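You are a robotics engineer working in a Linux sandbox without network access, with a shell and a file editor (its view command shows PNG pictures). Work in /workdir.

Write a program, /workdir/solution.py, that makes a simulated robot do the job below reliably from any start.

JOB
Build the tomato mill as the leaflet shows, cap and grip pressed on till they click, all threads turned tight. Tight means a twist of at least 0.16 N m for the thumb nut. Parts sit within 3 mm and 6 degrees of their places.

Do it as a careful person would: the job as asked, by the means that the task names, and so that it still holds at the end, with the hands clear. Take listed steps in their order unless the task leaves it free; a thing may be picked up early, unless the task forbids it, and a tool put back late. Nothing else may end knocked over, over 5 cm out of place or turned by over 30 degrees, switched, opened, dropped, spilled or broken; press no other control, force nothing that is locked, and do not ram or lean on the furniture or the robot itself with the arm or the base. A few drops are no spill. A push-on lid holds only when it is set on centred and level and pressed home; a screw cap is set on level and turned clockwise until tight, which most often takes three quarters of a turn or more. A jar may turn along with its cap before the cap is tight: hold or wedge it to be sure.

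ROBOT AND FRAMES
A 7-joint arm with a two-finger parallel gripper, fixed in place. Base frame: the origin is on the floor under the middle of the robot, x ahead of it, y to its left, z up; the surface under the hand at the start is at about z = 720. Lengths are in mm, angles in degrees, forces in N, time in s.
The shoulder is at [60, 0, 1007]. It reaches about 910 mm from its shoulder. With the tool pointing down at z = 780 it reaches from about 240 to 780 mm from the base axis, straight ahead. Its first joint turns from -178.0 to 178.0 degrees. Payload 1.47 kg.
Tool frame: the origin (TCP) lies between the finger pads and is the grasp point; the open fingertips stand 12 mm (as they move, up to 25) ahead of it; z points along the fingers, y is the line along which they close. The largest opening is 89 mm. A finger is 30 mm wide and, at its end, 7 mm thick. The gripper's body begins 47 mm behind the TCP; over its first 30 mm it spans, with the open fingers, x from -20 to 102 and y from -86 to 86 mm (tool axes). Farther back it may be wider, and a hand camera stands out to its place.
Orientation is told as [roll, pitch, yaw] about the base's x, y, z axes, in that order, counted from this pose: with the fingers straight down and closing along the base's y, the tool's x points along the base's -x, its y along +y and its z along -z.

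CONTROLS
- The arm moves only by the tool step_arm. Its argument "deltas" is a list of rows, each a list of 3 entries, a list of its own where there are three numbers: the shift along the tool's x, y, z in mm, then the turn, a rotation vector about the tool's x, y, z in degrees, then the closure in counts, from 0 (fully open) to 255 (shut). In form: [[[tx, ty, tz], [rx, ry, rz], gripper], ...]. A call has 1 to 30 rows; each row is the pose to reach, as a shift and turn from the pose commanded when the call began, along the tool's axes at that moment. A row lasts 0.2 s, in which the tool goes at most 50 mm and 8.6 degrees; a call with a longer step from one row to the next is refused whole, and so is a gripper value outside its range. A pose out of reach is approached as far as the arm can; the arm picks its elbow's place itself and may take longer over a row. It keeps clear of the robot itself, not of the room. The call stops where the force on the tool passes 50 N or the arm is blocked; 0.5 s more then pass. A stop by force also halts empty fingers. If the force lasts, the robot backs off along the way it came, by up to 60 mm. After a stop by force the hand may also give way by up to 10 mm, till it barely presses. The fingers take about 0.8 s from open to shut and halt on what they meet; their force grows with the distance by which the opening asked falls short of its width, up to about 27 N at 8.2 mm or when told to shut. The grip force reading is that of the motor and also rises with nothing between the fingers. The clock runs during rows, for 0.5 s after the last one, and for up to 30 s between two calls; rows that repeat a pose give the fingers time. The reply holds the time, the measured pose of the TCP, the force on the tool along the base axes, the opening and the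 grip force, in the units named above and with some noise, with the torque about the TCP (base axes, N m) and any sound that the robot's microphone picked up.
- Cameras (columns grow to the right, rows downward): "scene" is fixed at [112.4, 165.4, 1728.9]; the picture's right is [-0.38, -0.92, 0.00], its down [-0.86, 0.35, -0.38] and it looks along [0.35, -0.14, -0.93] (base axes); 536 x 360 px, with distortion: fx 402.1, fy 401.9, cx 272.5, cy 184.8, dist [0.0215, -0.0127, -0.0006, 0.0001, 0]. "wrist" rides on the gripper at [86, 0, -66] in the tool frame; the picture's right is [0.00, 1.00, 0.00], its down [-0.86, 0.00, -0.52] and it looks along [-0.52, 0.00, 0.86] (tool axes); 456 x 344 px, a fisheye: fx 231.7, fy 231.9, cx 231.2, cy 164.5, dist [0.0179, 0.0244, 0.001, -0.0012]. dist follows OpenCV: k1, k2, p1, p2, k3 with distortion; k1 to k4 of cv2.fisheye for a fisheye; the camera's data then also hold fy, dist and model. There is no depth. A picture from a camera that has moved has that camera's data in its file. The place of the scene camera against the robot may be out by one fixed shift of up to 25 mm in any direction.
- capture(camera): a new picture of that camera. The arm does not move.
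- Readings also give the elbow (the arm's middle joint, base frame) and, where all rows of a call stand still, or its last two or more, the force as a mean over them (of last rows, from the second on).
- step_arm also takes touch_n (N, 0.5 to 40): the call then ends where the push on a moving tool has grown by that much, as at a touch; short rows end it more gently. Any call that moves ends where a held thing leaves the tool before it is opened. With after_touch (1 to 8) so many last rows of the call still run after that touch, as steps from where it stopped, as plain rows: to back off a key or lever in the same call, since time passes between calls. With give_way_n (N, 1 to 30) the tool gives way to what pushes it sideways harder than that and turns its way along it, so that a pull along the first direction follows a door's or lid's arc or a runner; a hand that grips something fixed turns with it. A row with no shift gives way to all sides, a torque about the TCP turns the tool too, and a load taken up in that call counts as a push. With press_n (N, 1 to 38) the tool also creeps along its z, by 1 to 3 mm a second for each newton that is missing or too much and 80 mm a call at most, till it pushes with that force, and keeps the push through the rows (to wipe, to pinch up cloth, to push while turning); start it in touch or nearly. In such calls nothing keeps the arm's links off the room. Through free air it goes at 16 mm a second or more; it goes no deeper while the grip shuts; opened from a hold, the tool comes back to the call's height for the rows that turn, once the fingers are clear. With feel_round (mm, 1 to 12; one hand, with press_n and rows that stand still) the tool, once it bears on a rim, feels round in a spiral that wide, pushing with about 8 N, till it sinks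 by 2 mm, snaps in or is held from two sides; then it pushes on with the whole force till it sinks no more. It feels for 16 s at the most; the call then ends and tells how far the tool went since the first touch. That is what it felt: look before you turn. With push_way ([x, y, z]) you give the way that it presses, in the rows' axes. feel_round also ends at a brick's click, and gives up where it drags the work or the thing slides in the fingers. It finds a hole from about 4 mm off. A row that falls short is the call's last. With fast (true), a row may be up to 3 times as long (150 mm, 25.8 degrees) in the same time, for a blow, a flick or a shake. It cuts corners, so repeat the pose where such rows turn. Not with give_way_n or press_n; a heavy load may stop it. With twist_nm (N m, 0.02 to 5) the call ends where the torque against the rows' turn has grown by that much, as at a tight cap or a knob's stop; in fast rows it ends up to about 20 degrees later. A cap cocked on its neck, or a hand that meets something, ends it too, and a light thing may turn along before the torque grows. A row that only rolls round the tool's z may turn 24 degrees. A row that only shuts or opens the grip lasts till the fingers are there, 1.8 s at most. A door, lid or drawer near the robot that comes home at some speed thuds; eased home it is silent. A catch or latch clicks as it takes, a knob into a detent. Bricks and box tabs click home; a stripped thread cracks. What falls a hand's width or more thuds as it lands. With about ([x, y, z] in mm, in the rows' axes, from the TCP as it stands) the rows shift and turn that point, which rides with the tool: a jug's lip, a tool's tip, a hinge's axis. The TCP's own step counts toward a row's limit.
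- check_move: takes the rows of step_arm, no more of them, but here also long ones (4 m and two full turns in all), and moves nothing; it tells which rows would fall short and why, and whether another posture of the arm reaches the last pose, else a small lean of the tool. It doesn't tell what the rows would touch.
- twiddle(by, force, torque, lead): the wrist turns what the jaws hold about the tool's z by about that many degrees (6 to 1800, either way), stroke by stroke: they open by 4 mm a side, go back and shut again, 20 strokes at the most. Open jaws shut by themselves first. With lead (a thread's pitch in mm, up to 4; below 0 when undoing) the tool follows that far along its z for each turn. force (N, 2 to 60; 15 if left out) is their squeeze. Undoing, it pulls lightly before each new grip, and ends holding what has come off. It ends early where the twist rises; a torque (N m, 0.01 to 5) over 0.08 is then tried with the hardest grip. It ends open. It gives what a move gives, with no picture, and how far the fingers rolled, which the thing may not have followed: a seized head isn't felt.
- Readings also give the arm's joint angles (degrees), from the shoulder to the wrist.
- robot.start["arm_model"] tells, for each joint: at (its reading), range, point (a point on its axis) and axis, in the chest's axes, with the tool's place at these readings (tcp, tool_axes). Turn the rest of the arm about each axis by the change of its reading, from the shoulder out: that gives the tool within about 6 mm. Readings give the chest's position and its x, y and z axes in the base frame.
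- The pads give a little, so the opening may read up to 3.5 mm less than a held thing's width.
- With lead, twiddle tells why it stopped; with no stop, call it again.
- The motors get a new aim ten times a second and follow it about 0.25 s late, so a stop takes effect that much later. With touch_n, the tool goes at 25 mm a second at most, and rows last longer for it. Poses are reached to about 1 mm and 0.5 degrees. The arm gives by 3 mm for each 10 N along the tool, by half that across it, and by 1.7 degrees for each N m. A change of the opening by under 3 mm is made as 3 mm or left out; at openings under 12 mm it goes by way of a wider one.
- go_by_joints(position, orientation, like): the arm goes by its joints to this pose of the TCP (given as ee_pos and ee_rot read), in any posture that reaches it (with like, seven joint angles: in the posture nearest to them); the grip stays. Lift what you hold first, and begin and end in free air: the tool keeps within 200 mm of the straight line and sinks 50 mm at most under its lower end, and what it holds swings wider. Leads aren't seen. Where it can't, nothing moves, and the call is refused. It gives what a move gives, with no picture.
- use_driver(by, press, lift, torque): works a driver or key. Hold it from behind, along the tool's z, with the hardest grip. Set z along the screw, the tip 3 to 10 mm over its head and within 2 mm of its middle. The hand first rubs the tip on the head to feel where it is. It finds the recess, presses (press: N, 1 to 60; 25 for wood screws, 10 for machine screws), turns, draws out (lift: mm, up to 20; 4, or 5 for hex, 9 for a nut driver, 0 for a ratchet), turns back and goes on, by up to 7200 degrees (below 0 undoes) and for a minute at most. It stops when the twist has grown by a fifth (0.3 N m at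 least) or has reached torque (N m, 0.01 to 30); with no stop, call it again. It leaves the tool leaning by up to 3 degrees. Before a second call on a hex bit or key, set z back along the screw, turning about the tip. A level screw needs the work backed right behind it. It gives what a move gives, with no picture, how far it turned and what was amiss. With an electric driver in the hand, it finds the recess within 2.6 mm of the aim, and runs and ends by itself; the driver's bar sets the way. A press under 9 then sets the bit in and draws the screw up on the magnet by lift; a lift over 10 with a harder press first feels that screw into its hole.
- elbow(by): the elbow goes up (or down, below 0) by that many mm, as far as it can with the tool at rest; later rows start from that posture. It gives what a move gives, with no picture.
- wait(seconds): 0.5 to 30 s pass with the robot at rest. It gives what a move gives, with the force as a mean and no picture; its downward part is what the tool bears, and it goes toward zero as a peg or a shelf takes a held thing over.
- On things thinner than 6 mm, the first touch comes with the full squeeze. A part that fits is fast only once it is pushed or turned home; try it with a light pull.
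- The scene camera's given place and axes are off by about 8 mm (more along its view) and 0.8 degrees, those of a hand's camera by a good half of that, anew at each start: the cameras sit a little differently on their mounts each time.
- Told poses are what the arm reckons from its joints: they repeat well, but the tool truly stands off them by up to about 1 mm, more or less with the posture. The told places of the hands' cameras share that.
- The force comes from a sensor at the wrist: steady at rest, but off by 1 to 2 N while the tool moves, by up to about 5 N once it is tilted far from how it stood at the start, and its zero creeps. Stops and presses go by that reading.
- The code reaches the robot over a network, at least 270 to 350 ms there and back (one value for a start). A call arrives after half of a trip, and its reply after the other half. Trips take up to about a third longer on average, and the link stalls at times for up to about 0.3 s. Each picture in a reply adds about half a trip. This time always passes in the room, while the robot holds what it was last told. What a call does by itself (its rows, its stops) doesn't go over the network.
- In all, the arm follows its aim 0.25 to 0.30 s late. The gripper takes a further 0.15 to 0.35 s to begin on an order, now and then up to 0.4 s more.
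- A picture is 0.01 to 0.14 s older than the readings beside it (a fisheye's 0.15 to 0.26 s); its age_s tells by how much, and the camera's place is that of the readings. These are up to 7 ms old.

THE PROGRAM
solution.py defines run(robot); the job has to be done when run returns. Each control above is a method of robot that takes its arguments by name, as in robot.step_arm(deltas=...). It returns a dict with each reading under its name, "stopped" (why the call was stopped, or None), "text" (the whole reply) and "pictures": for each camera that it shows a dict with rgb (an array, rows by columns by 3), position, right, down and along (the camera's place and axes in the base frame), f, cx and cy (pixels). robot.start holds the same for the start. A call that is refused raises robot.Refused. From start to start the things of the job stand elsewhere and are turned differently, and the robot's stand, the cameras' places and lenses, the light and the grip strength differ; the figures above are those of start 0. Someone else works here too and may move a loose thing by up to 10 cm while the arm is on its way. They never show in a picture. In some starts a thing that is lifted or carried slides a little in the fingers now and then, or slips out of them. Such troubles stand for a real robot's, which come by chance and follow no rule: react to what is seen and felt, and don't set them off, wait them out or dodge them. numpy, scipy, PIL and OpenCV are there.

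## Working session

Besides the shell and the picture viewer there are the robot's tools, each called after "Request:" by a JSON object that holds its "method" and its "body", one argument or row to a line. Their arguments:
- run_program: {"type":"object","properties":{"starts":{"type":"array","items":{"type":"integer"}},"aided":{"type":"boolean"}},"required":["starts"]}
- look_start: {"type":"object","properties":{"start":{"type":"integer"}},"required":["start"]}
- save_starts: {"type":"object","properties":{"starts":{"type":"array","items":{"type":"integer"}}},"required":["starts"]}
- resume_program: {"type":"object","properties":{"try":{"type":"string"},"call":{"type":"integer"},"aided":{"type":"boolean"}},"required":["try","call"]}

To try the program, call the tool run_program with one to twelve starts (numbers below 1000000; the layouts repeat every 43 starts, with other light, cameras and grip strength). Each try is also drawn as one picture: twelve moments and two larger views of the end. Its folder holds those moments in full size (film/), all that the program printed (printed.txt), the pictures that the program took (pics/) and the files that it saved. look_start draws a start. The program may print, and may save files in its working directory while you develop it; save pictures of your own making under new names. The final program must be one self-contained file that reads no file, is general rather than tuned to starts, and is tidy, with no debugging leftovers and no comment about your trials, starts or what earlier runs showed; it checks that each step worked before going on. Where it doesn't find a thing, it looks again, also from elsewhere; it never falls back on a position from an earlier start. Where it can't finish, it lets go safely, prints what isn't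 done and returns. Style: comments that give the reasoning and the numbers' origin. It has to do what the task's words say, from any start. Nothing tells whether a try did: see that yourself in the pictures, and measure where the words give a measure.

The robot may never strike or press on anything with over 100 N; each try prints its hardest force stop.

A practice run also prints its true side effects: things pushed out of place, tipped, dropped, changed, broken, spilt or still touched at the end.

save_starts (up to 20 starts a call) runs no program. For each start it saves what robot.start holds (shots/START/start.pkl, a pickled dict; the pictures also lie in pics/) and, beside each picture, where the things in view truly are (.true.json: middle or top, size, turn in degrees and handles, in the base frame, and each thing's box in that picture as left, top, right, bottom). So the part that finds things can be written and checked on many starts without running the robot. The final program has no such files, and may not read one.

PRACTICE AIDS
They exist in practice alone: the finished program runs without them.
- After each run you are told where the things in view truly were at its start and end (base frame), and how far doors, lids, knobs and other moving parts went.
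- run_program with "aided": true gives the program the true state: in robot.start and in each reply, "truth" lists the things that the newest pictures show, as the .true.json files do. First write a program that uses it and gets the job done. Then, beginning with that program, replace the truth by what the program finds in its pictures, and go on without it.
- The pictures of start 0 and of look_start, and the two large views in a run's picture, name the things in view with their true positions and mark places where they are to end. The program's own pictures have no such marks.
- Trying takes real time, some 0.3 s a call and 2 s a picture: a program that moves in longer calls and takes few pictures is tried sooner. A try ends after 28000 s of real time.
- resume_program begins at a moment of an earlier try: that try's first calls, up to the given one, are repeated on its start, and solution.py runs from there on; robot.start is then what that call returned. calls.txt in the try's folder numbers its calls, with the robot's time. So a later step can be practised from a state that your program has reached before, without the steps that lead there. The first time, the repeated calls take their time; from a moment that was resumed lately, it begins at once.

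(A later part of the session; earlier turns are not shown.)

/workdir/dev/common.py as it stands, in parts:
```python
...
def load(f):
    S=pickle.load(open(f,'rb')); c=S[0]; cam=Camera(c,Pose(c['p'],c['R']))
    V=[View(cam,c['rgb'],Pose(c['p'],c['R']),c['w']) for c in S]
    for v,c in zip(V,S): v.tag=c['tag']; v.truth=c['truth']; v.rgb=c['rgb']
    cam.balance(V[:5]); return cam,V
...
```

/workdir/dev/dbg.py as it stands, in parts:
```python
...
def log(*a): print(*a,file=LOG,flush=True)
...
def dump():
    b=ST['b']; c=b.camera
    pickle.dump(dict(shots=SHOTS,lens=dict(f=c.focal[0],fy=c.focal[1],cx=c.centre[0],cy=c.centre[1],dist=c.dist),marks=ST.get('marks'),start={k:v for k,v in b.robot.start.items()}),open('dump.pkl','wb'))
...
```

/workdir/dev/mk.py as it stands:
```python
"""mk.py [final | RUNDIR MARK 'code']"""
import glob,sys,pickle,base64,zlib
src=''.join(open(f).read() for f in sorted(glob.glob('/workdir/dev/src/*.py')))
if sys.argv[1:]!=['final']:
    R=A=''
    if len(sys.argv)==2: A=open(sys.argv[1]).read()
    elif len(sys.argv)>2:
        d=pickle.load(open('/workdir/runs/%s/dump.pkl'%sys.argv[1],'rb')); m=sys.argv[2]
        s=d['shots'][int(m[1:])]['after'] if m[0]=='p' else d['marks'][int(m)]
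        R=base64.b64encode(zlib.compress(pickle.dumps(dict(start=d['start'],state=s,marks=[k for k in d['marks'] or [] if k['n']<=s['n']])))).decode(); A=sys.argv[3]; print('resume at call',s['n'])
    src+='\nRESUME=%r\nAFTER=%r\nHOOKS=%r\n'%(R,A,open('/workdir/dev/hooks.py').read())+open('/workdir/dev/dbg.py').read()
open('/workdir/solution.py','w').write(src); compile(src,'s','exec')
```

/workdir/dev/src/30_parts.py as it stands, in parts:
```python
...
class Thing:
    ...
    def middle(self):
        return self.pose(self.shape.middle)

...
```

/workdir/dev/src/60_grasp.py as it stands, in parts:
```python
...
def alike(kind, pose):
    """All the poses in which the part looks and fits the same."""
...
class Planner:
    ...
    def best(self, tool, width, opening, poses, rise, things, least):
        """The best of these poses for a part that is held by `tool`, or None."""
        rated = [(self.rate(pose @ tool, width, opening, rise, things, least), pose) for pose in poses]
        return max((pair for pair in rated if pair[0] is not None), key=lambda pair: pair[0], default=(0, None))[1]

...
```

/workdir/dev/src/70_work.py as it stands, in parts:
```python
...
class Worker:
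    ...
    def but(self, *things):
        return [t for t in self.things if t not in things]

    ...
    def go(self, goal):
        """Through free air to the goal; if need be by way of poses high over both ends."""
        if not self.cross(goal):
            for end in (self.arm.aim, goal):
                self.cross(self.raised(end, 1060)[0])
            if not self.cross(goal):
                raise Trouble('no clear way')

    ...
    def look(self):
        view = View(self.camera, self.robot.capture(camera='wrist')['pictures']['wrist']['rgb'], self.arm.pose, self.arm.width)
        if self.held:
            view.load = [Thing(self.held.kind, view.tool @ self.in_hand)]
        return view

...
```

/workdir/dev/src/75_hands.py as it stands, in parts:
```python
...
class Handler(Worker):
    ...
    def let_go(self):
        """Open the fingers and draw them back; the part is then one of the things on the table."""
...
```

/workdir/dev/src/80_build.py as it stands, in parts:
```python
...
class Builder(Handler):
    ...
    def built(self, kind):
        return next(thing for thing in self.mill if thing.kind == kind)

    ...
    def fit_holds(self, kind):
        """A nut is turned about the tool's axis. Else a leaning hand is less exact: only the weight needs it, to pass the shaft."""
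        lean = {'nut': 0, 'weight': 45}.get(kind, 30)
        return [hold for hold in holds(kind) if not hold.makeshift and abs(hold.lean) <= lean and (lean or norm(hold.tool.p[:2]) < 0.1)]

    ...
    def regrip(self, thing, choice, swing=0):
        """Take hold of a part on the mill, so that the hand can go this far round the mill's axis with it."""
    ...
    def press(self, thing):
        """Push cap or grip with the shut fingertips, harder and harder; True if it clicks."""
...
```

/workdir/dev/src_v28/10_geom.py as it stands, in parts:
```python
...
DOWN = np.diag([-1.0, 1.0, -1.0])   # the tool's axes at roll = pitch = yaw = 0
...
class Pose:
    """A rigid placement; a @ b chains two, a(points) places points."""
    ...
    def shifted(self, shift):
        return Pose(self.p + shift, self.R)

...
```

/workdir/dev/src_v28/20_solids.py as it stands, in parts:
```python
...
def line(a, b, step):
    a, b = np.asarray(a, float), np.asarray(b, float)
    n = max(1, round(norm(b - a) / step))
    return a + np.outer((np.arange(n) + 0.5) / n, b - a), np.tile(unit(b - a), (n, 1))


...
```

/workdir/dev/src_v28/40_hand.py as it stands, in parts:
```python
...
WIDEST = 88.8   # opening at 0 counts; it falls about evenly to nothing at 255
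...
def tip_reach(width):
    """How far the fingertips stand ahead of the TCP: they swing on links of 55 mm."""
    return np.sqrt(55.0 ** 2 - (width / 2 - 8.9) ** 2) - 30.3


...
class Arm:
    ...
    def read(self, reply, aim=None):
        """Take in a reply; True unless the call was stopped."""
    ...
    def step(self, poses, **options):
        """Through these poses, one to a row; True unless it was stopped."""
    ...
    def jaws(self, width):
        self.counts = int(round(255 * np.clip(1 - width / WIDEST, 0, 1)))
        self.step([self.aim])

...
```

```bash
cd /workdir/dev; cat > t8.py <<'E'
import pickle,sys,glob,re,os
for d in sorted(glob.glob('../runs/0[23]*')):
    if not os.path.exists(d+'/dump.pkl'): continue
    L=open(d+'/log.txt').read()
    if 'press cap' not in L: continue
    D=pickle.load(open(d+'/dump.pkl','rb')); seq=[]
    for s in D['shots']:
        T={t['name']:t for t in s['truth'] or []}
        if 'red cap' in T and 915<T['red cap']['centre'][2]<925:
            e='%d/%s/%s'%(T['red cap']['centre'][2],T.get('mill crank',{}).get('tilt'),int(T['mill paddle']['centre'][2]) if 'mill paddle' in T else '')
            if not seq or seq[-1][1]!=e: seq.append((s['n'],e))
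    H=[(re.search(r'#(\d+)',l).group(1),re.search(r"\{'(\w+)': ([\d.]+)",l).groups() if '{' in l else '',l.split('heard:')[1].strip()[:20]) for l in L.split('\n') if 'heard' in l and ('snap' in l or 'pop' in l)]
    print(os.path.basename(d),seq,H)
E
python t8.py | cut -c1-260; sed -n 555,580p ../runs/031_start26/log.txt | cut -c1-200
```

```text
021_start1 [(395, '919/4/856'), (406, '918/3/856')] [('401', ('press_n', '10'), 'snap'), ('470', '', 'snap')]
021_start4 [(418, '919/4/856'), (429, '918/3/856'), (520, '919/5/856')] [('424', ('press_n', '10'), 'snap'), ('481', '', 'snap'), ('511', ('press_n', '10'), 'pop')]
024_start13 [(420, '919/5/856'), (431, '918/3/856'), (496, '919/5/856'), (522, '919/4/856'), (533, '918/3/856')] [('426', ('press_n', '10'), 'snap'), ('485', ('press_n', '8'), 'pop'), ('514', '', 'snap'), ('528', ('press_n', '10'), 'snap')]
024_start22 [(477, '919/4/856'), (488, '918/3/856')] [('483', ('press_n', '10'), 'snap'), ('555', '', 'snap')]
024_start33 [(575, '919/4/856')] [('570', '', 'snap | hardest press'), ('630', '', 'snap | hardest press')]
024_start4 [(418, '919/4/856'), (429, '918/3/856'), (466, '918/4/856'), (493, '918/3/856')] [('424', ('press_n', '10'), 'snap'), ('458', ('touch_n', '6'), 'pop'), ('461', '', 'snap'), ('483', '', 'snap')]
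024_start5 [(415, '919/4/856'), (426, '918/3/856'), (471, '918/2/856')] [('421', ('press_n', '10'), 'snap'), ('465', ('press_n', '8'), 'pop'), ('466', '', 'snap'), ('489', '', 'snap')]
027_start10 [(390, '919/4/856')] [('385', '', 'snap'), ('470', '', 'snap')]
027_start11 [(416, '919/4/856')] [('411', '', 'snap'), ('478', '', 'snap')]
027_start12 [(491, '919/4/856'), (502, '918/3/856')] [('497', ('press_n', '10'), 'snap'), ('570', '', 'snap')]
027_start14 [(519, '919/4/856'), (530, '918/3/856')] [('525', ('press_n', '10'), 'snap'), ('594', '', 'snap')]
027_start36 [(396, '919/4/856'), (407, '918/3/856'), (419, '918/3/'), (428, '918/3/856'), (435, '918/3/'), (440, '918/3/856')] [('402', ('press_n', '10'), 'snap'), ('476', '', 'snap')]
027_start39 [(459, '919/4/856'), (470, '918/3/856')] [('465', ('press_n', '10'), 'snap')]
027_start5 [(445, '919/4/856'), (456, '918/3/856')] [('451', ('press_n', '10'), 'snap'), ('519', '', 'snap')]
027_start7 [(413, '919/4/856'), (424, '918/3/856')] [('419', ('press_n', '10'), 'snap'), ('489', '', 'snap')]
027_start9 [(615, '919/4/856'), (626, '918/3/856')] [('621', ('press_n', '10'), 'snap'), ('683', '', 'snap')]
028_start0 [(393, '919/4/856'), (404, '918/3/856')] [('399', ('press_n', '10'), 'snap'), ('472', '', 'snap')]
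028_start15 [(442, '919/4/856'), (453, '918/3/856')] [('448', ('press_n', '10'), 'snap'), ('502', '', 'snap')]
028_start17 [(371, '919/4/856'), (383, '918/3/856')] [('378', ('press_n', '14'), 'snap')]
028_start18 [(391, '919/4/856'), (402, '918/3/856')] [('397', ('press_n', '10'), 'snap'), ('479', '', 'snap')]
028_start19 [(446, '919/4/856')] [('451', ('touch_n', '2'), 'snap'), ('530', '', 'snap')]
028_start2 [(370, '919/4/856'), (381, '918/3/856')] [('376', ('press_n', '10'), 'snap'), ('443', '', 'snap')]
028_start3 [(442, '919/4/856'), (453, '918/3/856')] [('448', ('press_n', '10'), 'snap'), ('502', '', 'snap')]
028_start39 [(535, '919/4/856'), (546, '918/3/856')] [('541', ('press_n', '10'), 'snap'), ('620', '', 'snap')]
028_start6 [(422, '919/4/856'), (433, '918/3/856')] [('428', ('press_n', '10'), 'snap'), ('482', '', 'snap')]
029_start16 [(464, '919/4/856'), (475, '918/3/856')] [('470', ('press_n', '10'), 'snap'), ('531', '', 'snap')]
031_start17 [(450, '919/4/856'), (461, '918/3/856')] [('456', ('press_n', '10'), 'snap'), ('509', '', 'snap')]
031_start20 [(372, '919/4/856'), (383, '918/3/856')] [('378', ('press_n', '10'), 'snap'), ('470', '', 'snap')]
031_start21 [(392, '919/4/856'), (403, '918/3/856')] [('398', ('press_n', '10'), 'snap'), ('469', '', 'snap')]
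031_start23 [(454, '919/4/856'), (465, '918/3/856')] [('460', ('press_n', '10'), 'snap'), ('539', '', 'snap')]
031_start24 [(430, '919/4/856'), (441, '918/3/856')] [('436', ('press_n', '10'), 'snap'), ('520', '', 'snap')]
031_start25 [(435, '919/4/856'), (446, '918/3/856')] [('441', ('press_n', '10'), 'snap'), ('501', '', 'snap')]
031_start26 [(391, '919/4/856')] [('396', ('touch_n', '2'), 'snap'), ('481', '', 'snap')]
031_start27 [(376, '919/4/856'), (387, '918/3/856')] [('382', ('press_n', '10'), 'snap'), ('457', '', 'snap')]
031_start28 [(391, '919/4/856'), (403, '918/3/856')] [('398', ('press_n', '14'), 'snap'), ('451', '', 'snap')]
031_start29 [(386, '919/4/856'), (397, '918/3/856')] [('392', ('press_n', '10'), 'snap'), ('469', '', 'snap')]
031_start4 [(423, '919/4/856'), (434, '918/3/856')] [('429', ('press_n', '10'), 'snap'), ('483', '', 'snap')]
031_start8 [(419, '919/4/856'), (430, '918/3/856')] [('425', ('press_n', '10'), 'snap'), ('482', '', 'snap')]
  #385 1320s step12 {'touch_n': 6, 'give_way_n': 1.5} p [543.5 343.8 939.6] F [0.0 -0.6 0.8] T [0.03 0.05 0.01] w 18.4 q [37 25 -2 88 1 67 2] STOP stopped in row 12: touch 
   sunk to 2.2
lower cap True left [0.5 0.3 2.2] (0.0s)
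  #386 1321s step1  p [543.6 343.8 939.5] F [0.3 -0.4 -0.1] T [0.04 0.02 0.01] w 27.5 q [37 25 -2 88 1 67 2]  
  #387 1323s step5  p [544.1 343.8 960.5] F [0.2 -0.3 -0.1] T [0.02 0.02 0.00] w 27.5 q [37 24 -2 86 1 70 2]  
  #388 1325s step1  p [543.7 343.8 988.7] F [0.1 -0.3 0.0] T [0.01 -0.01 0.00] w 27.5 q [37 24 -2 82 1 74 2]  
  #389 1326s step1  p [543.7 343.8 989.5] F [0.3 -0.6 0.1] T [0.07 0.03 0.00] w 88.7 q [37 24 -2 82 1 74 2]  
  #390 1329s go_b  p [543.2 343.0 983.4] F [0.3 -0.2 0.1] T [0.00 0.04 0.00] w 88.7 q [37 24 -2 83 1 73 60]  
  #391 picture 97
  #392 1333s go_b  p [543.5 342.8 983.4] F [0.5 -0.5 0.0] T [0.04 0.06 0.02] w 88.7 q [34 24 2 83 -1 73 -60]  
  #393 picture 98
see_mill d [-0.19 0.06 -0.03] sc 0.60 stand [542.3 341.7 807.8] tilt 0.0 yaw 137.7 err [0.3 -0.3 -0.2] true tilt 0 yaw -42 (1.9s)
inspect True off [0.1 -0.2 2.0] sc 0.73 cap [543.0 343.2 919.8] tilt 0.0 yaw -147.3 err [0.0 0.2 0.8] true tilt 0 yaw 136 (2.6s)
  #394 1339s step1  p [543.4 343.0 983.4] F [0.2 -0.5 -0.1] T [0.04 0.03 0.01] w 0.0 q [34 24 2 83 -1 73 -60]  
  #395 1342s go_b  p [543.7 343.2 966.9] F [0.3 -0.3 -0.1] T [0.04 0.03 0.00] w 0.0 q [36 24 -1 85 0 71 -6]  
  #396 1346s step16 {'touch_n': 2} p [543.7 343.3 951.5] F [0.2 -0.5 0.6] T [0.05 0.04 0.01] w 0.0 q [36 25 -0 87 0 68 -6] STOP stopped in row 14: touch heard: snap
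  #397 1348s step8 {'press_n': 10} p [544.0 343.3 951.4] F [-0.9 -1.0 9.2] T [0.02 0.09 0.01] w 0.0 q [36 24 -0 87 0 68 -6]  
  #398 1351s step10 {'press_n': 1.5} p [543.7 343.3 951.5] F [0.3 -0.3 0.4] T [0.04 0.01 0.01] w 0.0 q [36 25 -0 87 0 68 -6]  
  #399 1353s step7  p [543.0 342.9 981.5] F [0.1 -0.4 -0.2] T [0.05 0.01 0.00] w 0.0 q [36 24 -0 83 0 73 -6]  
press cap True (1.5s)
  #400 1355s step1  p [543.2 343.2 981.5] F [-0.1 -0.3 -0.1] T [0.04 -0.03 0.00] w 88.4 q [36 24 -0 83 -0 73 -5]  
  #401 1358s go_b  p [543.2 343.6 983.7] F [0.2 -0.3 0.1] T [0.03 0.02 0.00] w 88.4 q [34 24 1 83 -1 73 -60]  
  #402 picture 99
  #403 1362s go_b  p [543.3 343.5 983.6] F [0.2 -0.4 0.0] T [0.04 0.02 0.00] w 88.4 q [36 24 -1 83 0 74 60]  
  #404 picture 100
see_mill d [0.00 0.30 0.05] sc 0.71 stand [542.3 342.0 807.8] tilt 0.0 yaw 137.8 err [0.3 0.0 -0.2] true tilt 0 yaw -42 (1.4s)
```

```bash
cd /workdir/runs; show(){ awk -v a="#$2" -v b="#$3" '$1==a{f=1} f{print} $1==b{exit}' $1/log.txt | grep -v ' picture \| go_b ' | cut -c1-210 | sed 's/ q \[[^]]*\]//'; }; show 027_start10 382 399; echo; show 027_start11 409 425; echo; show 024_start33 567 584; echo; show 028_start19 439 455
```

```text
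see_in_hand d [-0.02 -0.16 -0.06] rot [0.0 -0.0 -0.0] sc 0.71 cap [401.3 372.5 955.7] tilt 0.1 yaw -122.4 err [0.3 -0.5 -0.3] true tilt 0 yaw -77 (0.4s)
see_mill d [-0.26 -0.14 -0.02] sc 0.57 stand [402.2 371.8 808.2] tilt 0.0 yaw 27.5 err [-0.8 -0.2 0.2] true tilt 0 yaw 28 (2.7s)
see_guide sc 0.71 paddle [401.8 372.4 856.7] tilt 0.1 yaw -152.1 err [-0.2 -0.6 0.7] true tilt 0 yaw -152 (0.1s)
  #383 1220s step1  p [404.8 378.4 953.9] F [0.3 1.1 -0.4] T [-0.17 0.06 0.02] w 18.7  
  #384 1223s step12 {'touch_n': 6, 'give_way_n': 1.5} p [405.4 378.4 941.4] F [0.4 0.9 0.9] T [-0.16 0.03 0.02] w 18.7 STOP stopped in row 12: touch 
   sunk to 2.2
lower cap True left [0.2 0.9 2.2] (0.0s)
  #385 1226s step1  p [406.6 378.1 941.3] F [0.3 0.9 -0.4] T [-0.14 0.05 0.02] w 27.6  heard: snap
  #386 1227s step4  p [408.3 382.4 960.5] F [0.2 0.7 -0.5] T [-0.12 0.05 0.01] w 28.1  
  #387 1228s step1  p [412.0 388.9 989.6] F [0.3 1.0 -0.6] T [-0.15 0.06 0.02] w 27.6  
  #388 1230s step1  p [412.8 388.6 989.7] F [0.4 1.1 -0.4] T [-0.17 0.07 0.02] w 88.9  
see_mill d [0.32 0.28 -0.10] sc 0.72 stand [402.5 372.1 808.1] tilt 0.0 yaw 27.5 err [-0.5 0.1 0.1] true tilt 0 yaw 28 (1.0s)
inspect True off [-0.3 0.1 1.6] sc 0.71 cap [401.9 372.7 919.7] tilt 0.0 yaw -122.5 err [-0.1 -0.3 0.7] true tilt 0 yaw -8 (1.5s)
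  #393 1242s step1  p [401.7 372.1 984.3] F [0.3 0.5 -0.2] T [-0.06 0.05 0.00] w 0.0  
  #395 1248s step16 {'touch_n': 2} p [402.3 372.9 951.3] F [-0.3 0.6 0.1] T [-0.09 0.01 0.01] w 0.0 STOP stopped in row 16: touch 
  #396 1250s step8 {'press_n': 10} p [403.2 373.4 951.2] F [-1.0 -0.9 10.0] T [-0.18 0.03 0.00] w 0.0  
  #397 1253s step10 {'press_n': 1.5} p [402.4 372.7 951.2] F [0.3 0.6 0.5] T [-0.08 0.01 0.00] w 0.0  
  #398 1256s step7  p [401.6 372.5 981.5] F [-0.1 0.2 -0.2] T [-0.02 -0.02 0.00] w 0.0  
press cap True (0.9s)
  #399 1258s step1  p [401.6 372.5 981.0] F [-0.1 0.1 -0.1] T [-0.01 -0.02 0.00] w 88.4  

  #409 1252s step1  p [342.6 367.0 951.5] F [0.3 -0.8 0.3] T [0.11 0.04 -0.02] w 18.7  
  #410 1255s step12 {'touch_n': 6, 'give_way_n': 1.5} p [343.3 367.7 939.2] F [0.1 -0.9 1.3] T [0.12 0.05 -0.01] w 18.7 STOP stopped in row 12: touch 
   sunk to 2.6
lower cap True left [0.6 -0.1 2.6] (0.0s)
  #411 1256s step1  p [343.4 367.8 939.2] F [0.4 -0.7 0.4] T [0.10 0.06 -0.02] w 27.5  heard: snap
  #412 1258s step5  p [343.2 367.4 958.9] F [0.1 -0.9 0.5] T [0.14 0.03 -0.02] w 27.5  
  #413 1259s step1  p [342.7 367.2 989.5] F [0.1 -0.8 0.3] T [0.12 0.02 -0.02] w 27.5  
  #414 1261s step1  p [342.8 367.2 989.2] F [0.3 -0.8 0.4] T [0.11 0.05 -0.02] w 88.9  
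see_mill d [-0.04 -0.15 0.09] sc 0.82 stand [341.9 366.3 808.1] tilt 0.0 yaw 74.5 err [-0.1 0.3 0.1] true tilt 0 yaw 74 (0.9s)
inspect True off [0.0 -0.1 2.1] sc 0.73 cap [342.9 367.3 920.2] tilt 0.0 yaw -120.5 err [-0.1 0.3 1.2] true tilt 0 yaw -82 (1.5s)
  #419 1272s step1  p [342.9 366.9 983.4] F [0.3 -0.6 0.4] T [0.08 0.05 -0.01] w 0.0  
  #421 1279s step16 {'touch_n': 2} p [343.1 366.6 951.5] F [0.1 -0.8 0.7] T [0.08 0.05 -0.01] w 0.0 STOP stopped in row 15: touch 
  #422 1281s step8 {'press_n': 10} p [343.9 367.1 951.2] F [-1.3 -4.1 10.1] T [0.01 0.09 0.00] w 0.0  
  #423 1284s step10 {'press_n': 1.5} p [343.4 366.7 951.3] F [0.5 -0.9 0.8] T [0.13 0.08 -0.01] w 0.0  
  #424 1286s step7  p [342.9 367.2 982.2] F [0.1 -0.8 0.4] T [0.10 0.03 -0.01] w 0.0  
press cap True (1.0s)
  #425 1289s step1  p [343.1 367.3 981.9] F [0.4 -0.6 0.0] T [0.08 0.07 -0.01] w 88.4  

see_in_hand d [-0.00 0.08 -0.05] rot [-0.0 -0.0 -0.0] sc 0.74 cap [258.4 395.7 957.9] tilt 0.1 yaw -113.5 err [1.4 0.7 -0.1] true tilt 0 yaw -59 (0.4s)
see_mill d [0.02 -0.03 -0.00] sc 0.73 stand [257.0 395.5 809.5] tilt 0.1 yaw 66.7 err [-0.0 1.5 1.5] true tilt 0 yaw 67 (1.1s)
see_guide sc 0.52 paddle [258.1 396.4 857.8] tilt 0.1 yaw -114.3 err [0.1 0.4 1.8] true tilt 0 yaw -114 (0.1s)
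  #568 1578s step1  p [257.5 396.0 952.3] F [0.6 0.2 -0.4] T [-0.03 0.08 0.01] w 18.8  hardest press of base, trunk or arm so far: 50 N | stops so far: 1
  #569 1581s step12 {'touch_n': 6, 'give_way_n': 1.5} p [257.7 396.7 938.8] F [0.3 0.0 0.9] T [-0.03 0.06 0.01] w 18.8 STOP stopped in row 12: touch hardest press of base, trunk or arm so far: 50 N | stops so f
   sunk to 2.2
lower cap True left [-0.1 0.6 2.2] (0.0s)
  #570 1583s step1  p [257.8 396.8 938.7] F [0.6 0.3 -0.3] T [-0.04 0.08 0.01] w 28.0  heard: snap | hardest press of base, trunk or arm so far: 50 N | stops so far: 1
  #571 1584s step5  p [257.6 396.7 958.7] F [1.0 0.2 0.0] T [-0.04 0.15 0.00] w 28.0  hardest press of base, trunk or arm so far: 50 N | stops so far: 1
  #572 1586s step1  p [257.3 396.3 988.1] F [0.6 0.2 -0.6] T [-0.03 0.08 0.01] w 28.0  hardest press of base, trunk or arm so far: 50 N | stops so far: 1
  #573 1588s step1  p [257.3 396.5 988.2] F [0.5 0.3 -0.5] T [-0.03 0.07 0.01] w 88.8  hardest press of base, trunk or arm so far: 50 N | stops so far: 1
see_mill d [-0.04 0.05 -0.02] sc 0.74 stand [256.9 395.5 809.5] tilt 0.1 yaw 66.6 err [-0.1 1.5 1.5] true tilt 0 yaw 67 (1.0s)
inspect True off [-0.2 0.2 1.5] sc 0.70 cap [257.7 396.6 921.1] tilt 0.0 yaw -113.4 err [-0.3 0.6 2.1] true tilt 0 yaw 10 (1.4s)
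  #578 1598s step1  p [257.8 396.5 985.5] F [0.5 0.2 -0.4] T [-0.01 0.08 0.00] w 0.0  hardest press of base, trunk or arm so far: 50 N | stops so far: 1
  #580 1605s step16 {'touch_n': 2} p [258.2 396.4 951.3] F [0.4 0.1 0.0] T [-0.03 0.07 0.01] w 0.0 STOP stopped in row 16: touch hardest press of base, trunk or arm so far: 50 N | stops so far: 1
  #581 1607s step8 {'press_n': 10} p [258.0 397.0 951.2] F [-0.5 -3.3 9.5] T [-0.15 0.11 0.02] w 0.0  hardest press of base, trunk or arm so far: 50 N | stops so far: 1
  #582 1610s step10 {'press_n': 1.5} p [257.9 396.6 951.3] F [0.5 -0.1 2.1] T [-0.06 0.09 0.02] w 0.0  hardest press of base, trunk or arm so far: 50 N | stops so far: 1
  #583 1612s step7  p [257.6 396.6 982.2] F [0.7 0.4 -0.5] T [-0.06 0.09 0.00] w 0.0  hardest press of base, trunk or arm so far: 50 N | stops so far: 1
press cap True (0.9s)
  #584 1614s step1  p [257.6 396.7 982.0] F [0.4 0.2 -0.4] T [-0.03 0.05 0.00] w 88.8  hardest press of base, trunk or arm so far: 50 N | stops so far: 1

  #439 1407s step1  p [486.7 100.8 953.8] F [-0.2 0.6 0.2] T [-0.11 -0.03 0.02] w 18.9  
  #440 1410s step12 {'touch_n': 6, 'give_way_n': 1.5} p [487.2 100.7 941.6] F [-0.8 0.3 0.9] T [-0.07 0.03 0.02] w 18.9 STOP stopped in row 12: touch 
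   sunk to 2.1
lower cap True left [0.1 0.0 2.1] (0.0s)
  #441 1412s step1  p [487.3 100.7 941.5] F [-0.1 0.4 -0.1] T [-0.07 -0.01 0.02] w 27.6  
  #442 1413s step4  p [487.2 101.0 961.0] F [0.0 0.5 -0.1] T [-0.08 -0.01 0.02] w 27.6  
  #443 1414s step1  p [487.0 101.0 991.0] F [0.1 0.7 0.0] T [-0.11 0.03 0.02] w 27.6  
  #444 1417s step1  p [487.0 101.0 990.8] F [0.0 0.8 0.1] T [-0.13 0.01 0.01] w 88.8  
see_mill d [-0.02 -0.11 -0.05] sc 0.64 stand [485.1 99.9 807.9] tilt 0.0 yaw 90.0 err [0.1 -0.1 -0.1] true tilt 0 yaw -90 (1.4s)
inspect True off [-0.1 0.1 1.7] sc 0.63 cap [486.7 100.6 919.7] tilt 0.0 yaw -165.0 err [-0.3 -0.4 0.7] true tilt 0 yaw -51 (1.9s)
  #449 1428s step1  p [487.1 100.7 983.8] F [-0.3 0.6 -0.2] T [-0.11 -0.04 0.02] w 0.0  
  #451 1434s step16 {'touch_n': 2} p [487.2 100.7 951.6] F [-0.1 0.8 0.1] T [-0.12 -0.04 0.02] w 0.0 STOP stopped in row 15: touch heard: snap
  #452 1437s step8 {'press_n': 10} p [487.6 100.8 951.4] F [-3.2 0.5 9.9] T [-0.15 0.05 0.02] w 0.0  
  #453 1440s step10 {'press_n': 1.5} p [487.2 100.7 951.6] F [-0.1 0.8 0.5] T [-0.12 -0.04 0.02] w 0.0  
  #454 1442s step7  p [486.6 100.5 981.4] F [0.0 0.8 -0.3] T [-0.14 0.00 0.02] w 0.0  
press cap True (1.1s)
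  #455 1444s step1  p [486.6 100.4 981.2] F [-0.1 1.0 -0.3] T [-0.16 -0.01 0.01] w 88.8  
```

```bash
cd /workdir/dev
grep -n "^do ===" ../runs/031_start26/log.txt | cut -c1-80 | tail -4
cat > ex3.txt <<'E'
arm=b.arm; cap=b.built('cap'); up=Z; others=b.but(cap)
def tell(tag):
    b.look(); T={t['name']:t for t in SHOTS[-1]['truth']}
    log('TRUTH',tag,[(k,T[k]['centre'],T[k]['tilt']) for k in ('red cap','mill crank','mill paddle') if k in T])
tell('before')
b.regrip(cap,b.fit_holds('cap')); tell('gripped')
p0=arm.aim
for k in range(1,6):
    arm.step([p0.shifted(Z*k)]*3)
tell('lifted 5')
arm.line(p0.shifted(Z*0.5),0.5,touch_n=2); tell('back')
b.let_go(); tell('let go')
hold = Pose(Z * (2 * cap.shape.middle[2] + tip_reach(0)), DOWN)
top = b.planner.best(hold, 0, 0, alike('cap', cap.pose), 0, others, 0)@hold
arm.jaws(0); b.go(top.shifted(up*15)); arm.line(top.shifted(-up*4),1.2,touch_n=2)
for force in (10,14,18,24,30): arm.press(force,8,up)
arm.press(1.5,14,up); arm.line(top.shifted(up*30),5); arm.jaws(WIDEST); tell('pressed')
E
python mk.py 031_start26 13 "$(cat ex3.txt)"
```

```text
489:do === nut call 338 mark 11 t 1199 (13.9s)
529:do === crank call 366 mark 12 t 1268 (15.8s)
582:do === cap call 404 mark 13 t 1362 (17.2s)
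693:do === grip call 493 mark 14 t 1581 (42.5s)
resume at call 404
```

Request:
{"method": "resume_program", "body": {
  "try": "031_start26",
  "call": 404,
  "aided": true
}}

```text
start 26: the program ran to its end; ended at 1418 s after 32 calls; force stops 0; side effects: none; picture: runs/032_start26/film.png
truly, at the start (base frame, mm): mill stand middle [542.0, 342.0, 808.0], turned -42.0 degrees; catch bowl middle [435.0, 533.0, 755.0], turned -42.0 degrees; red hopper middle [264.0, 438.0, 762.0], turned 42.0 degrees; sieve disc middle [333.0, 638.0, 741.0], turned -42.0 degrees; mill paddle middle [772.0, 5.0, 792.0], turned 151.0 degrees; press weight middle [885.0, 126.0, 738.0], turned 175.0 degrees; orange sleeve middle [688.0, 235.0, 740.0], turned -82.0 degrees; orange sleeve middle [776.0, 247.0, 740.0], turned -44.0 degrees; bridge bar middle [638.0, 19.0, 735.0], turned -44.0 degrees; flanged bush middle [690.0, 59.0, 740.0], turned 11.0 degrees; mill crank middle [742.0, 157.0, 747.0], turned 64.0 degrees; thumb nut middle [722.0, 275.0, 737.0], turned -52.0 degrees; thumb nut middle [578.0, 148.0, 737.0], turned 110.0 degrees; red cap middle [707.0, 191.0, 738.0], turned 118.0 degrees; wooden grip middle [545.0, 136.0, 736.0], turned 92.0 degrees; hopper board middle [326.0, 510.0, 725.0], turned -42.0 degrees
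truly, at the end (base frame, mm): mill stand middle [542.0, 342.0, 808.0], turned -42.0 degrees; catch bowl middle [544.0, 342.0, 757.0], turned -117.0 degrees; red hopper middle [542.0, 342.0, 820.0], turned -42.0 degrees; sieve disc middle [542.0, 343.0, 802.0], turned -69.0 degrees; mill paddle middle [543.0, 343.0, 856.0], turned 138.0 degrees; press weight middle [542.0, 343.0, 836.0], turned -18.0 degrees; bridge bar middle [542.0, 343.0, 878.0], turned -42.0 degrees; flanged bush middle [543.0, 343.0, 884.0], turned 30.0 degrees; mill crank middle [521.0, 363.0, 911.0], turned 138.0 degrees; thumb nut middle [474.0, 404.0, 890.0], turned 165.0 degrees; thumb nut middle [610.0, 280.0, 890.0], turned -57.0 degrees; red cap middle [543.0, 343.0, 918.0], turned 137.0 degrees; wooden grip middle [549.0, 160.0, 731.0], turned 96.0 degrees; hopper board middle [326.0, 510.0, 725.0], turned -42.0 degrees; mill parts board middle [731.0, 117.0, 733.0], turned -44.0 degrees; mill leaflet middle [917.0, 412.0, 853.0], turned -48.0 degrees
```

```bash
cd /workdir/runs; cut -c1-230 032_start26/log.txt | sed 's/ q \[[^]]*\]//'
```

```text
  #405 1355s wait {'seconds': 0.5} p [543.4 343.7 983.7] F [0.1 -0.5 -0.4] T [0.06 0.00 0.01] w 88.7  
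  #406 picture 0
TRUTH before [('red cap', [543.0, 343.0, 918.0], 0), ('mill crank', [521.0, 363.0, 911.0], 3), ('mill paddle', [543.0, 343.0, 856.0], 0)]
  #407 1359s step1  p [543.4 343.7 983.7] F [0.3 -0.4 -0.2] T [0.04 0.03 0.01] w 34.0  
  #408 1362s go_b  p [543.6 343.5 985.4] F [0.2 -0.5 0.0] T [0.06 0.02 0.00] w 34.0  
  #409 1363s step1  p [543.6 343.4 965.5] F [0.1 -0.5 -0.1] T [0.07 0.01 0.00] w 34.0  
  #410 1366s step13 {'touch_n': 5} p [544.1 343.5 935.4] F [0.3 -0.4 0.1] T [0.05 0.03 0.01] w 34.0  
  #411 1368s step1  p [544.0 343.7 935.5] F [0.3 -0.3 0.1] T [0.07 0.06 0.01] w 18.7  
  #412 picture 1
TRUTH gripped [('red cap', [543.0, 343.0, 918.0], 0), ('mill crank', [521.0, 363.0, 912.0], 2), ('mill paddle', [543.0, 343.0, 856.0], 0)]
  #413 1371s step3  p [543.0 343.4 935.6] F [0.7 -0.7 -0.5] T [0.10 -0.01 0.01] w 18.7  
  #414 1373s step3  p [542.7 343.5 937.0] F [0.2 -0.6 -1.0] T [0.06 0.01 0.01] w 18.7  
  #415 1374s step3  p [543.3 343.6 938.0] F [0.3 -0.9 -3.7] T [0.11 0.03 0.01] w 18.7  
  #416 1376s step3  p [543.0 343.5 938.8] F [0.2 -0.7 -3.5] T [0.09 0.01 0.01] w 18.7  
  #417 1378s step3  p [543.3 343.4 939.9] F [0.1 -0.5 -3.4] T [0.06 0.00 0.00] w 18.7  
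  #418 picture 2
TRUTH lifted 5 [('red cap', [542.0, 343.0, 922.0], 0), ('mill crank', [520.0, 363.0, 916.0], 3), ('mill paddle', [542.0, 343.0, 861.0], 0)]
  #419 1381s step10 {'touch_n': 2} p [543.3 343.4 935.7] F [0.1 -0.5 -3.0] T [0.06 0.00 0.01] w 18.7  
  #420 picture 3
TRUTH back [('red cap', [542.0, 343.0, 918.0], 0), ('mill crank', [521.0, 363.0, 912.0], 3), ('mill paddle', [542.0, 343.0, 856.0], 0)]
  #421 1384s step1  p [543.3 343.3 935.5] F [0.1 -0.4 0.0] T [0.04 0.02 0.01] w 28.1  
  #422 1386s step5  p [543.1 343.5 956.2] F [0.2 -0.4 -0.2] T [0.04 0.03 0.00] w 28.1  
  #423 1387s step1  p [543.8 343.5 986.5] F [0.2 -0.4 -0.2] T [0.04 0.02 0.00] w 28.1  
  #424 picture 4
TRUTH let go [('red cap', [542.0, 343.0, 918.0], 0), ('mill crank', [520.0, 363.0, 911.0], 3), ('mill paddle', [542.0, 343.0, 856.0], 0)]
  #425 1390s step1  p [543.5 343.4 985.8] F [-0.1 -0.3 -0.1] T [0.02 -0.01 0.00] w 0.0  
  #426 1392s go_b  p [542.7 343.2 967.4] F [0.6 -0.2 0.2] T [0.02 0.08 0.01] w 0.0  
  #427 1396s step16 {'touch_n': 2} p [543.1 343.4 950.4] F [0.3 -0.2 0.8] T [0.02 0.03 0.01] w 0.0 STOP stopped in row 16: touch 
  #428 1398s step8 {'press_n': 10} p [543.4 343.5 950.2] F [-0.7 -1.0 10.3] T [0.01 0.11 0.01] w 0.0  
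  #429 1401s step8 {'press_n': 14} p [544.4 343.7 950.5] F [-1.7 -1.7 14.5] T [0.00 0.17 0.01] w 0.0  
  #430 1403s step8 {'press_n': 18} p [544.1 343.8 950.4] F [-1.9 -2.0 17.8] T [-0.04 0.19 0.01] w 0.0  
  #431 1406s step8 {'press_n': 24} p [544.6 344.0 950.4] F [-4.0 -3.8 23.1] T [-0.07 0.25 0.01] w 0.0  
  #432 1408s step8 {'press_n': 30} p [544.9 344.1 950.4] F [-5.8 -5.5 30.7] T [-0.15 0.34 0.01] w 0.0  
  #433 1412s step14 {'press_n': 1.5} p [543.2 343.5 950.3] F [0.2 -0.5 2.2] T [0.05 0.05 0.00] w 0.0  
  #434 1415s step7  p [542.8 342.7 981.4] F [0.1 -0.4 -0.2] T [0.03 0.02 0.00] w 0.0  
  #435 1417s step1  p [542.9 342.7 981.6] F [0.1 -0.5 0.0] T [0.05 0.02 0.00] w 88.7  
  #436 picture 5
TRUTH pressed [('red cap', [543.0, 343.0, 918.0], 0), ('mill crank', [521.0, 363.0, 911.0], 3), ('mill paddle', [543.0, 343.0, 856.0], 0)]
```

```bash
cd /workdir/dev; cat ed.py; head -5 ../runs/031_start26/calls.txt | cut -c1-250; awk 'length>120{n++} length>130{m++} END{print n,m}' src/*.py; awk 'length>125{print FILENAME":"FNR": "length}' src/*.py; python -m pyflakes --version; python -m pycodestyle --version
```

```text
def sub(f,a,b):
    import glob
    f=glob.glob('/workdir/dev/src/%s*.py'%f)[0]
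    s=open(f).read(); assert s.count(a)==1,(f,a,s.count(a)); open(f,'w').write(s.replace(a,b))
def span(f,a,z,b):
    """replace from a up to (not including) z"""
    import glob
    f=glob.glob('/workdir/dev/src/%s*.py'%f)[0]
    s=open(f).read(); assert s.count(a)==1,(f,a,s.count(a)); i=s.index(a); j=s.index(z,i+1) if z else len(s); open(f,'w').write(s[:i]+b+s[j:])
1 1.1 s step_arm
2 4.3 s go_by_joints
3 4.8 s capture
4 6.9 s go_by_joints
5 7.2 s capture
38 7
src/40_hand.py:86: 128
src/40_hand.py:105: 127
src/50_view.py:268: 133
src/50_view.py:285: 128
src/60_grasp.py:160: 128
src/60_grasp.py:163: 127
src/70_work.py:110: 127
src/70_work.py:151: 127
src/70_work.py:166: 133
src/70_work.py:177: 126
src/70_work.py:201: 130
src/75_hands.py:91: 132
src/80_build.py:19: 128
src/80_build.py:47: 132
src/80_build.py:49: 136
src/80_build.py:80: 129
src/80_build.py:116: 126
src/80_build.py:117: 134
src/80_build.py:125: 132
src/80_build.py:228: 129
src/80_build.py:252: 126
python3.13: No module named pyflakes
python3.13: No module named pycodestyle
```

```bash
cd /workdir/dev; cp -r src src_v31; awk 'length>120{print FILENAME":"FNR": "$0}' src/*.py | sed 's/^src\///'
```

```text
30_parts.py:34:     'crank': Shape([Box((-10, 10), (-10, 10), (0, 12.4)), Box((10, 68), (-7.8, 7.8), (0.3, 8.2)), rod(4, 8.2, 33.4, 60)],
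40_hand.py:86:         return q if q is not None and (q > np.minimum(low, seed - 1)).all() and (q < np.maximum(high, seed + 1)).all() else None
40_hand.py:105:         """Are forearm and wrist clear of everything? They are up to 60 mm thick round these points; the forearm bows aside."""
40_hand.py:156:         """Slowly down along this line to 3 mm past the seat, giving way sideways, till something pushes back with 6 N."""
40_hand.py:169:             return self.read(self.robot.go_by_joints(position=pose.p.tolist(), orientation=angles, like=q.tolist()), pose)
50_view.py:50:         return (np.abs(uv - self.size / 2) < self.size / 2 - border).all(-1) & (norm((uv - self.centre) / self.focal) < 1.1)
50_view.py:104:         """1 where the picture shows neither the hand, a part that is known already, nor a known thing of this colour."""
50_view.py:268:         weight = view.camera.frames(uv) * sample(view.unexplained(others, COLOURS[kind]), uv) * (400 / norm(grid - view.pose.p)) ** 8
50_view.py:285:     if kind in COUNT and (plates := [t.shape.box.distance(t.pose.local(grid)) for t in others if t.kind in ('stand', 'board')]):
50_view.py:294:         yield rested(kind, poses[which[at]], grid[at], TABLE if kind in ('stand', 'board', 'leaflet') else BOARD), answer[at]
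60_grasp.py:50:             found.append(Hold(tool, width, lean, cost + (kind == 'hopper') * abs(frame.p[0]) / 40, k >= len(SITES[kind])))
60_grasp.py:131:         """A quick test: the fingers point within 65 degrees of down, their tips are free, and it has not failed before."""
60_grasp.py:160:         ranked = sorted((hold.cost + extra, k, least) for k, hold in enumerate(choice) for least, extra in ((1.2, 0), (0, 0.6)))
60_grasp.py:163:             if k in hopeless or not (any(self.promising(start @ hold.tool, hold.width, others, 0) for start in starts) and any(
70_work.py:110:         view = View(self.camera, self.robot.capture(camera='wrist')['pictures']['wrist']['rgb'], self.arm.pose, self.arm.width)
70_work.py:151:                 fit([[stand]], close + nearest(views, stand, 2), [], LEVEL, (20, 14, 10, 7, 5, 3, 2, 1.5, 1.5), calibrate=True)
70_work.py:166:         for leaflet, _ in identify('leaflet', views, self.things, middle + 400 * ahead, 350, range(facing - 12, facing + 13, 4))[:1]:
70_work.py:177:                 found = [thing for thing, score in identify(kind, views, self.things, *self.area) if score > 0.15 and not any(
70_work.py:201:         """Fit a loose part to close pictures, if they bear it out. A few edges fit anything: what is hidden counts against it."""
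70_work.py:228:         if thing.pose.axis[2] < 0 if thing.kind in REVERSIBLE else thing.kind in ('cap', 'grip') and wrong_end(thing, views):
75_hands.py:12:         fit([[thing]], views + [view], self.things, (3, 3, 3, 0.01, 0.01, 0.01 if thing.kind in SMALL else 3), (4, 2, 1.5))
75_hands.py:91:         return min((board.pose((x, y, 10)) for board in boards for x in range(-75, 76, 25) for y in range(-100, 101, 25)), key=cost)
75_hands.py:99:         rests = [0, 90, 180] if kind in SMALL else {'crank': [0, 90], 'hopper': [0, 72], 'paddle': [0, 35]}.get(kind, [0])
75_hands.py:124:             if goal := self.planner.best(self.in_hand.inverse(), self.span, self.span + 8, goals, HOVER, self.things, 0):
80_build.py:17:          Step('crank', 'paddle', 176.5, 23), Step('cap', 'paddle', 190.3, 10, 0, 2), Step('grip', 'crank', 9.2, 24, 60, 3)]
80_build.py:19: # The guides hold a part to about 1 mm and the pictures show it to about 2; one that is caught on its guide is 8 mm off or more.
80_build.py:47:         """A nut is turned about the tool's axis. Else a leaning hand is less exact: only the weight needs it, to pass the shaft."""
80_build.py:49:         return [hold for hold in holds(kind) if not hold.makeshift and abs(hold.lean) <= lean and (lean or norm(hold.tool.p[:2]) < 0.1)]
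80_build.py:72:         """Bring the mill as a whole onto the pictures. It is taken to be where it was, unless they clearly say otherwise."""
80_build.py:80:             fits.append((max(agreement(thing, views[-1:], self.things) for thing in self.mill[:3]), [t.pose for t in self.mill]))
80_build.py:116:         aside = [(goal @ self.in_hand.inverse()).turned(turn(Z * a), goal.p).shifted(Z * high) for a in (70, -70, 45, -45, 0)]
80_build.py:117:         aside = [(ease - k // 2, tool) for k, tool in enumerate(aside) if (ease := self.planner.ease([tool], self.things)) is not None
80_build.py:125:                 goal = self.planner.best(self.in_hand.inverse(), self.span, self.span + 6, goals, step.entry, self.things, TOUCHING)
80_build.py:150:             if heights[-1] < step.proud + np.clip((step.entry - step.proud) / 3, 2.4, 6):   # well past where it can catch
80_build.py:228:         """Take the grip and turn the crank by it. Once let go, the crank falls back by its 2.5 degrees of play on the square."""
80_build.py:252:             if min(room(pose, 64, others) for pose in way_in) > 3 and (ease := self.planner.ease(way_in, others)) is not None:
80_build.py:271:         """Press the cap again if it was heard to pop off. It may have snapped back by itself: then it does not click."""
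80_build.py:361:         """Set down what is still in the hand, if need be right where it is, and take the hand up and away from the mill."""
```

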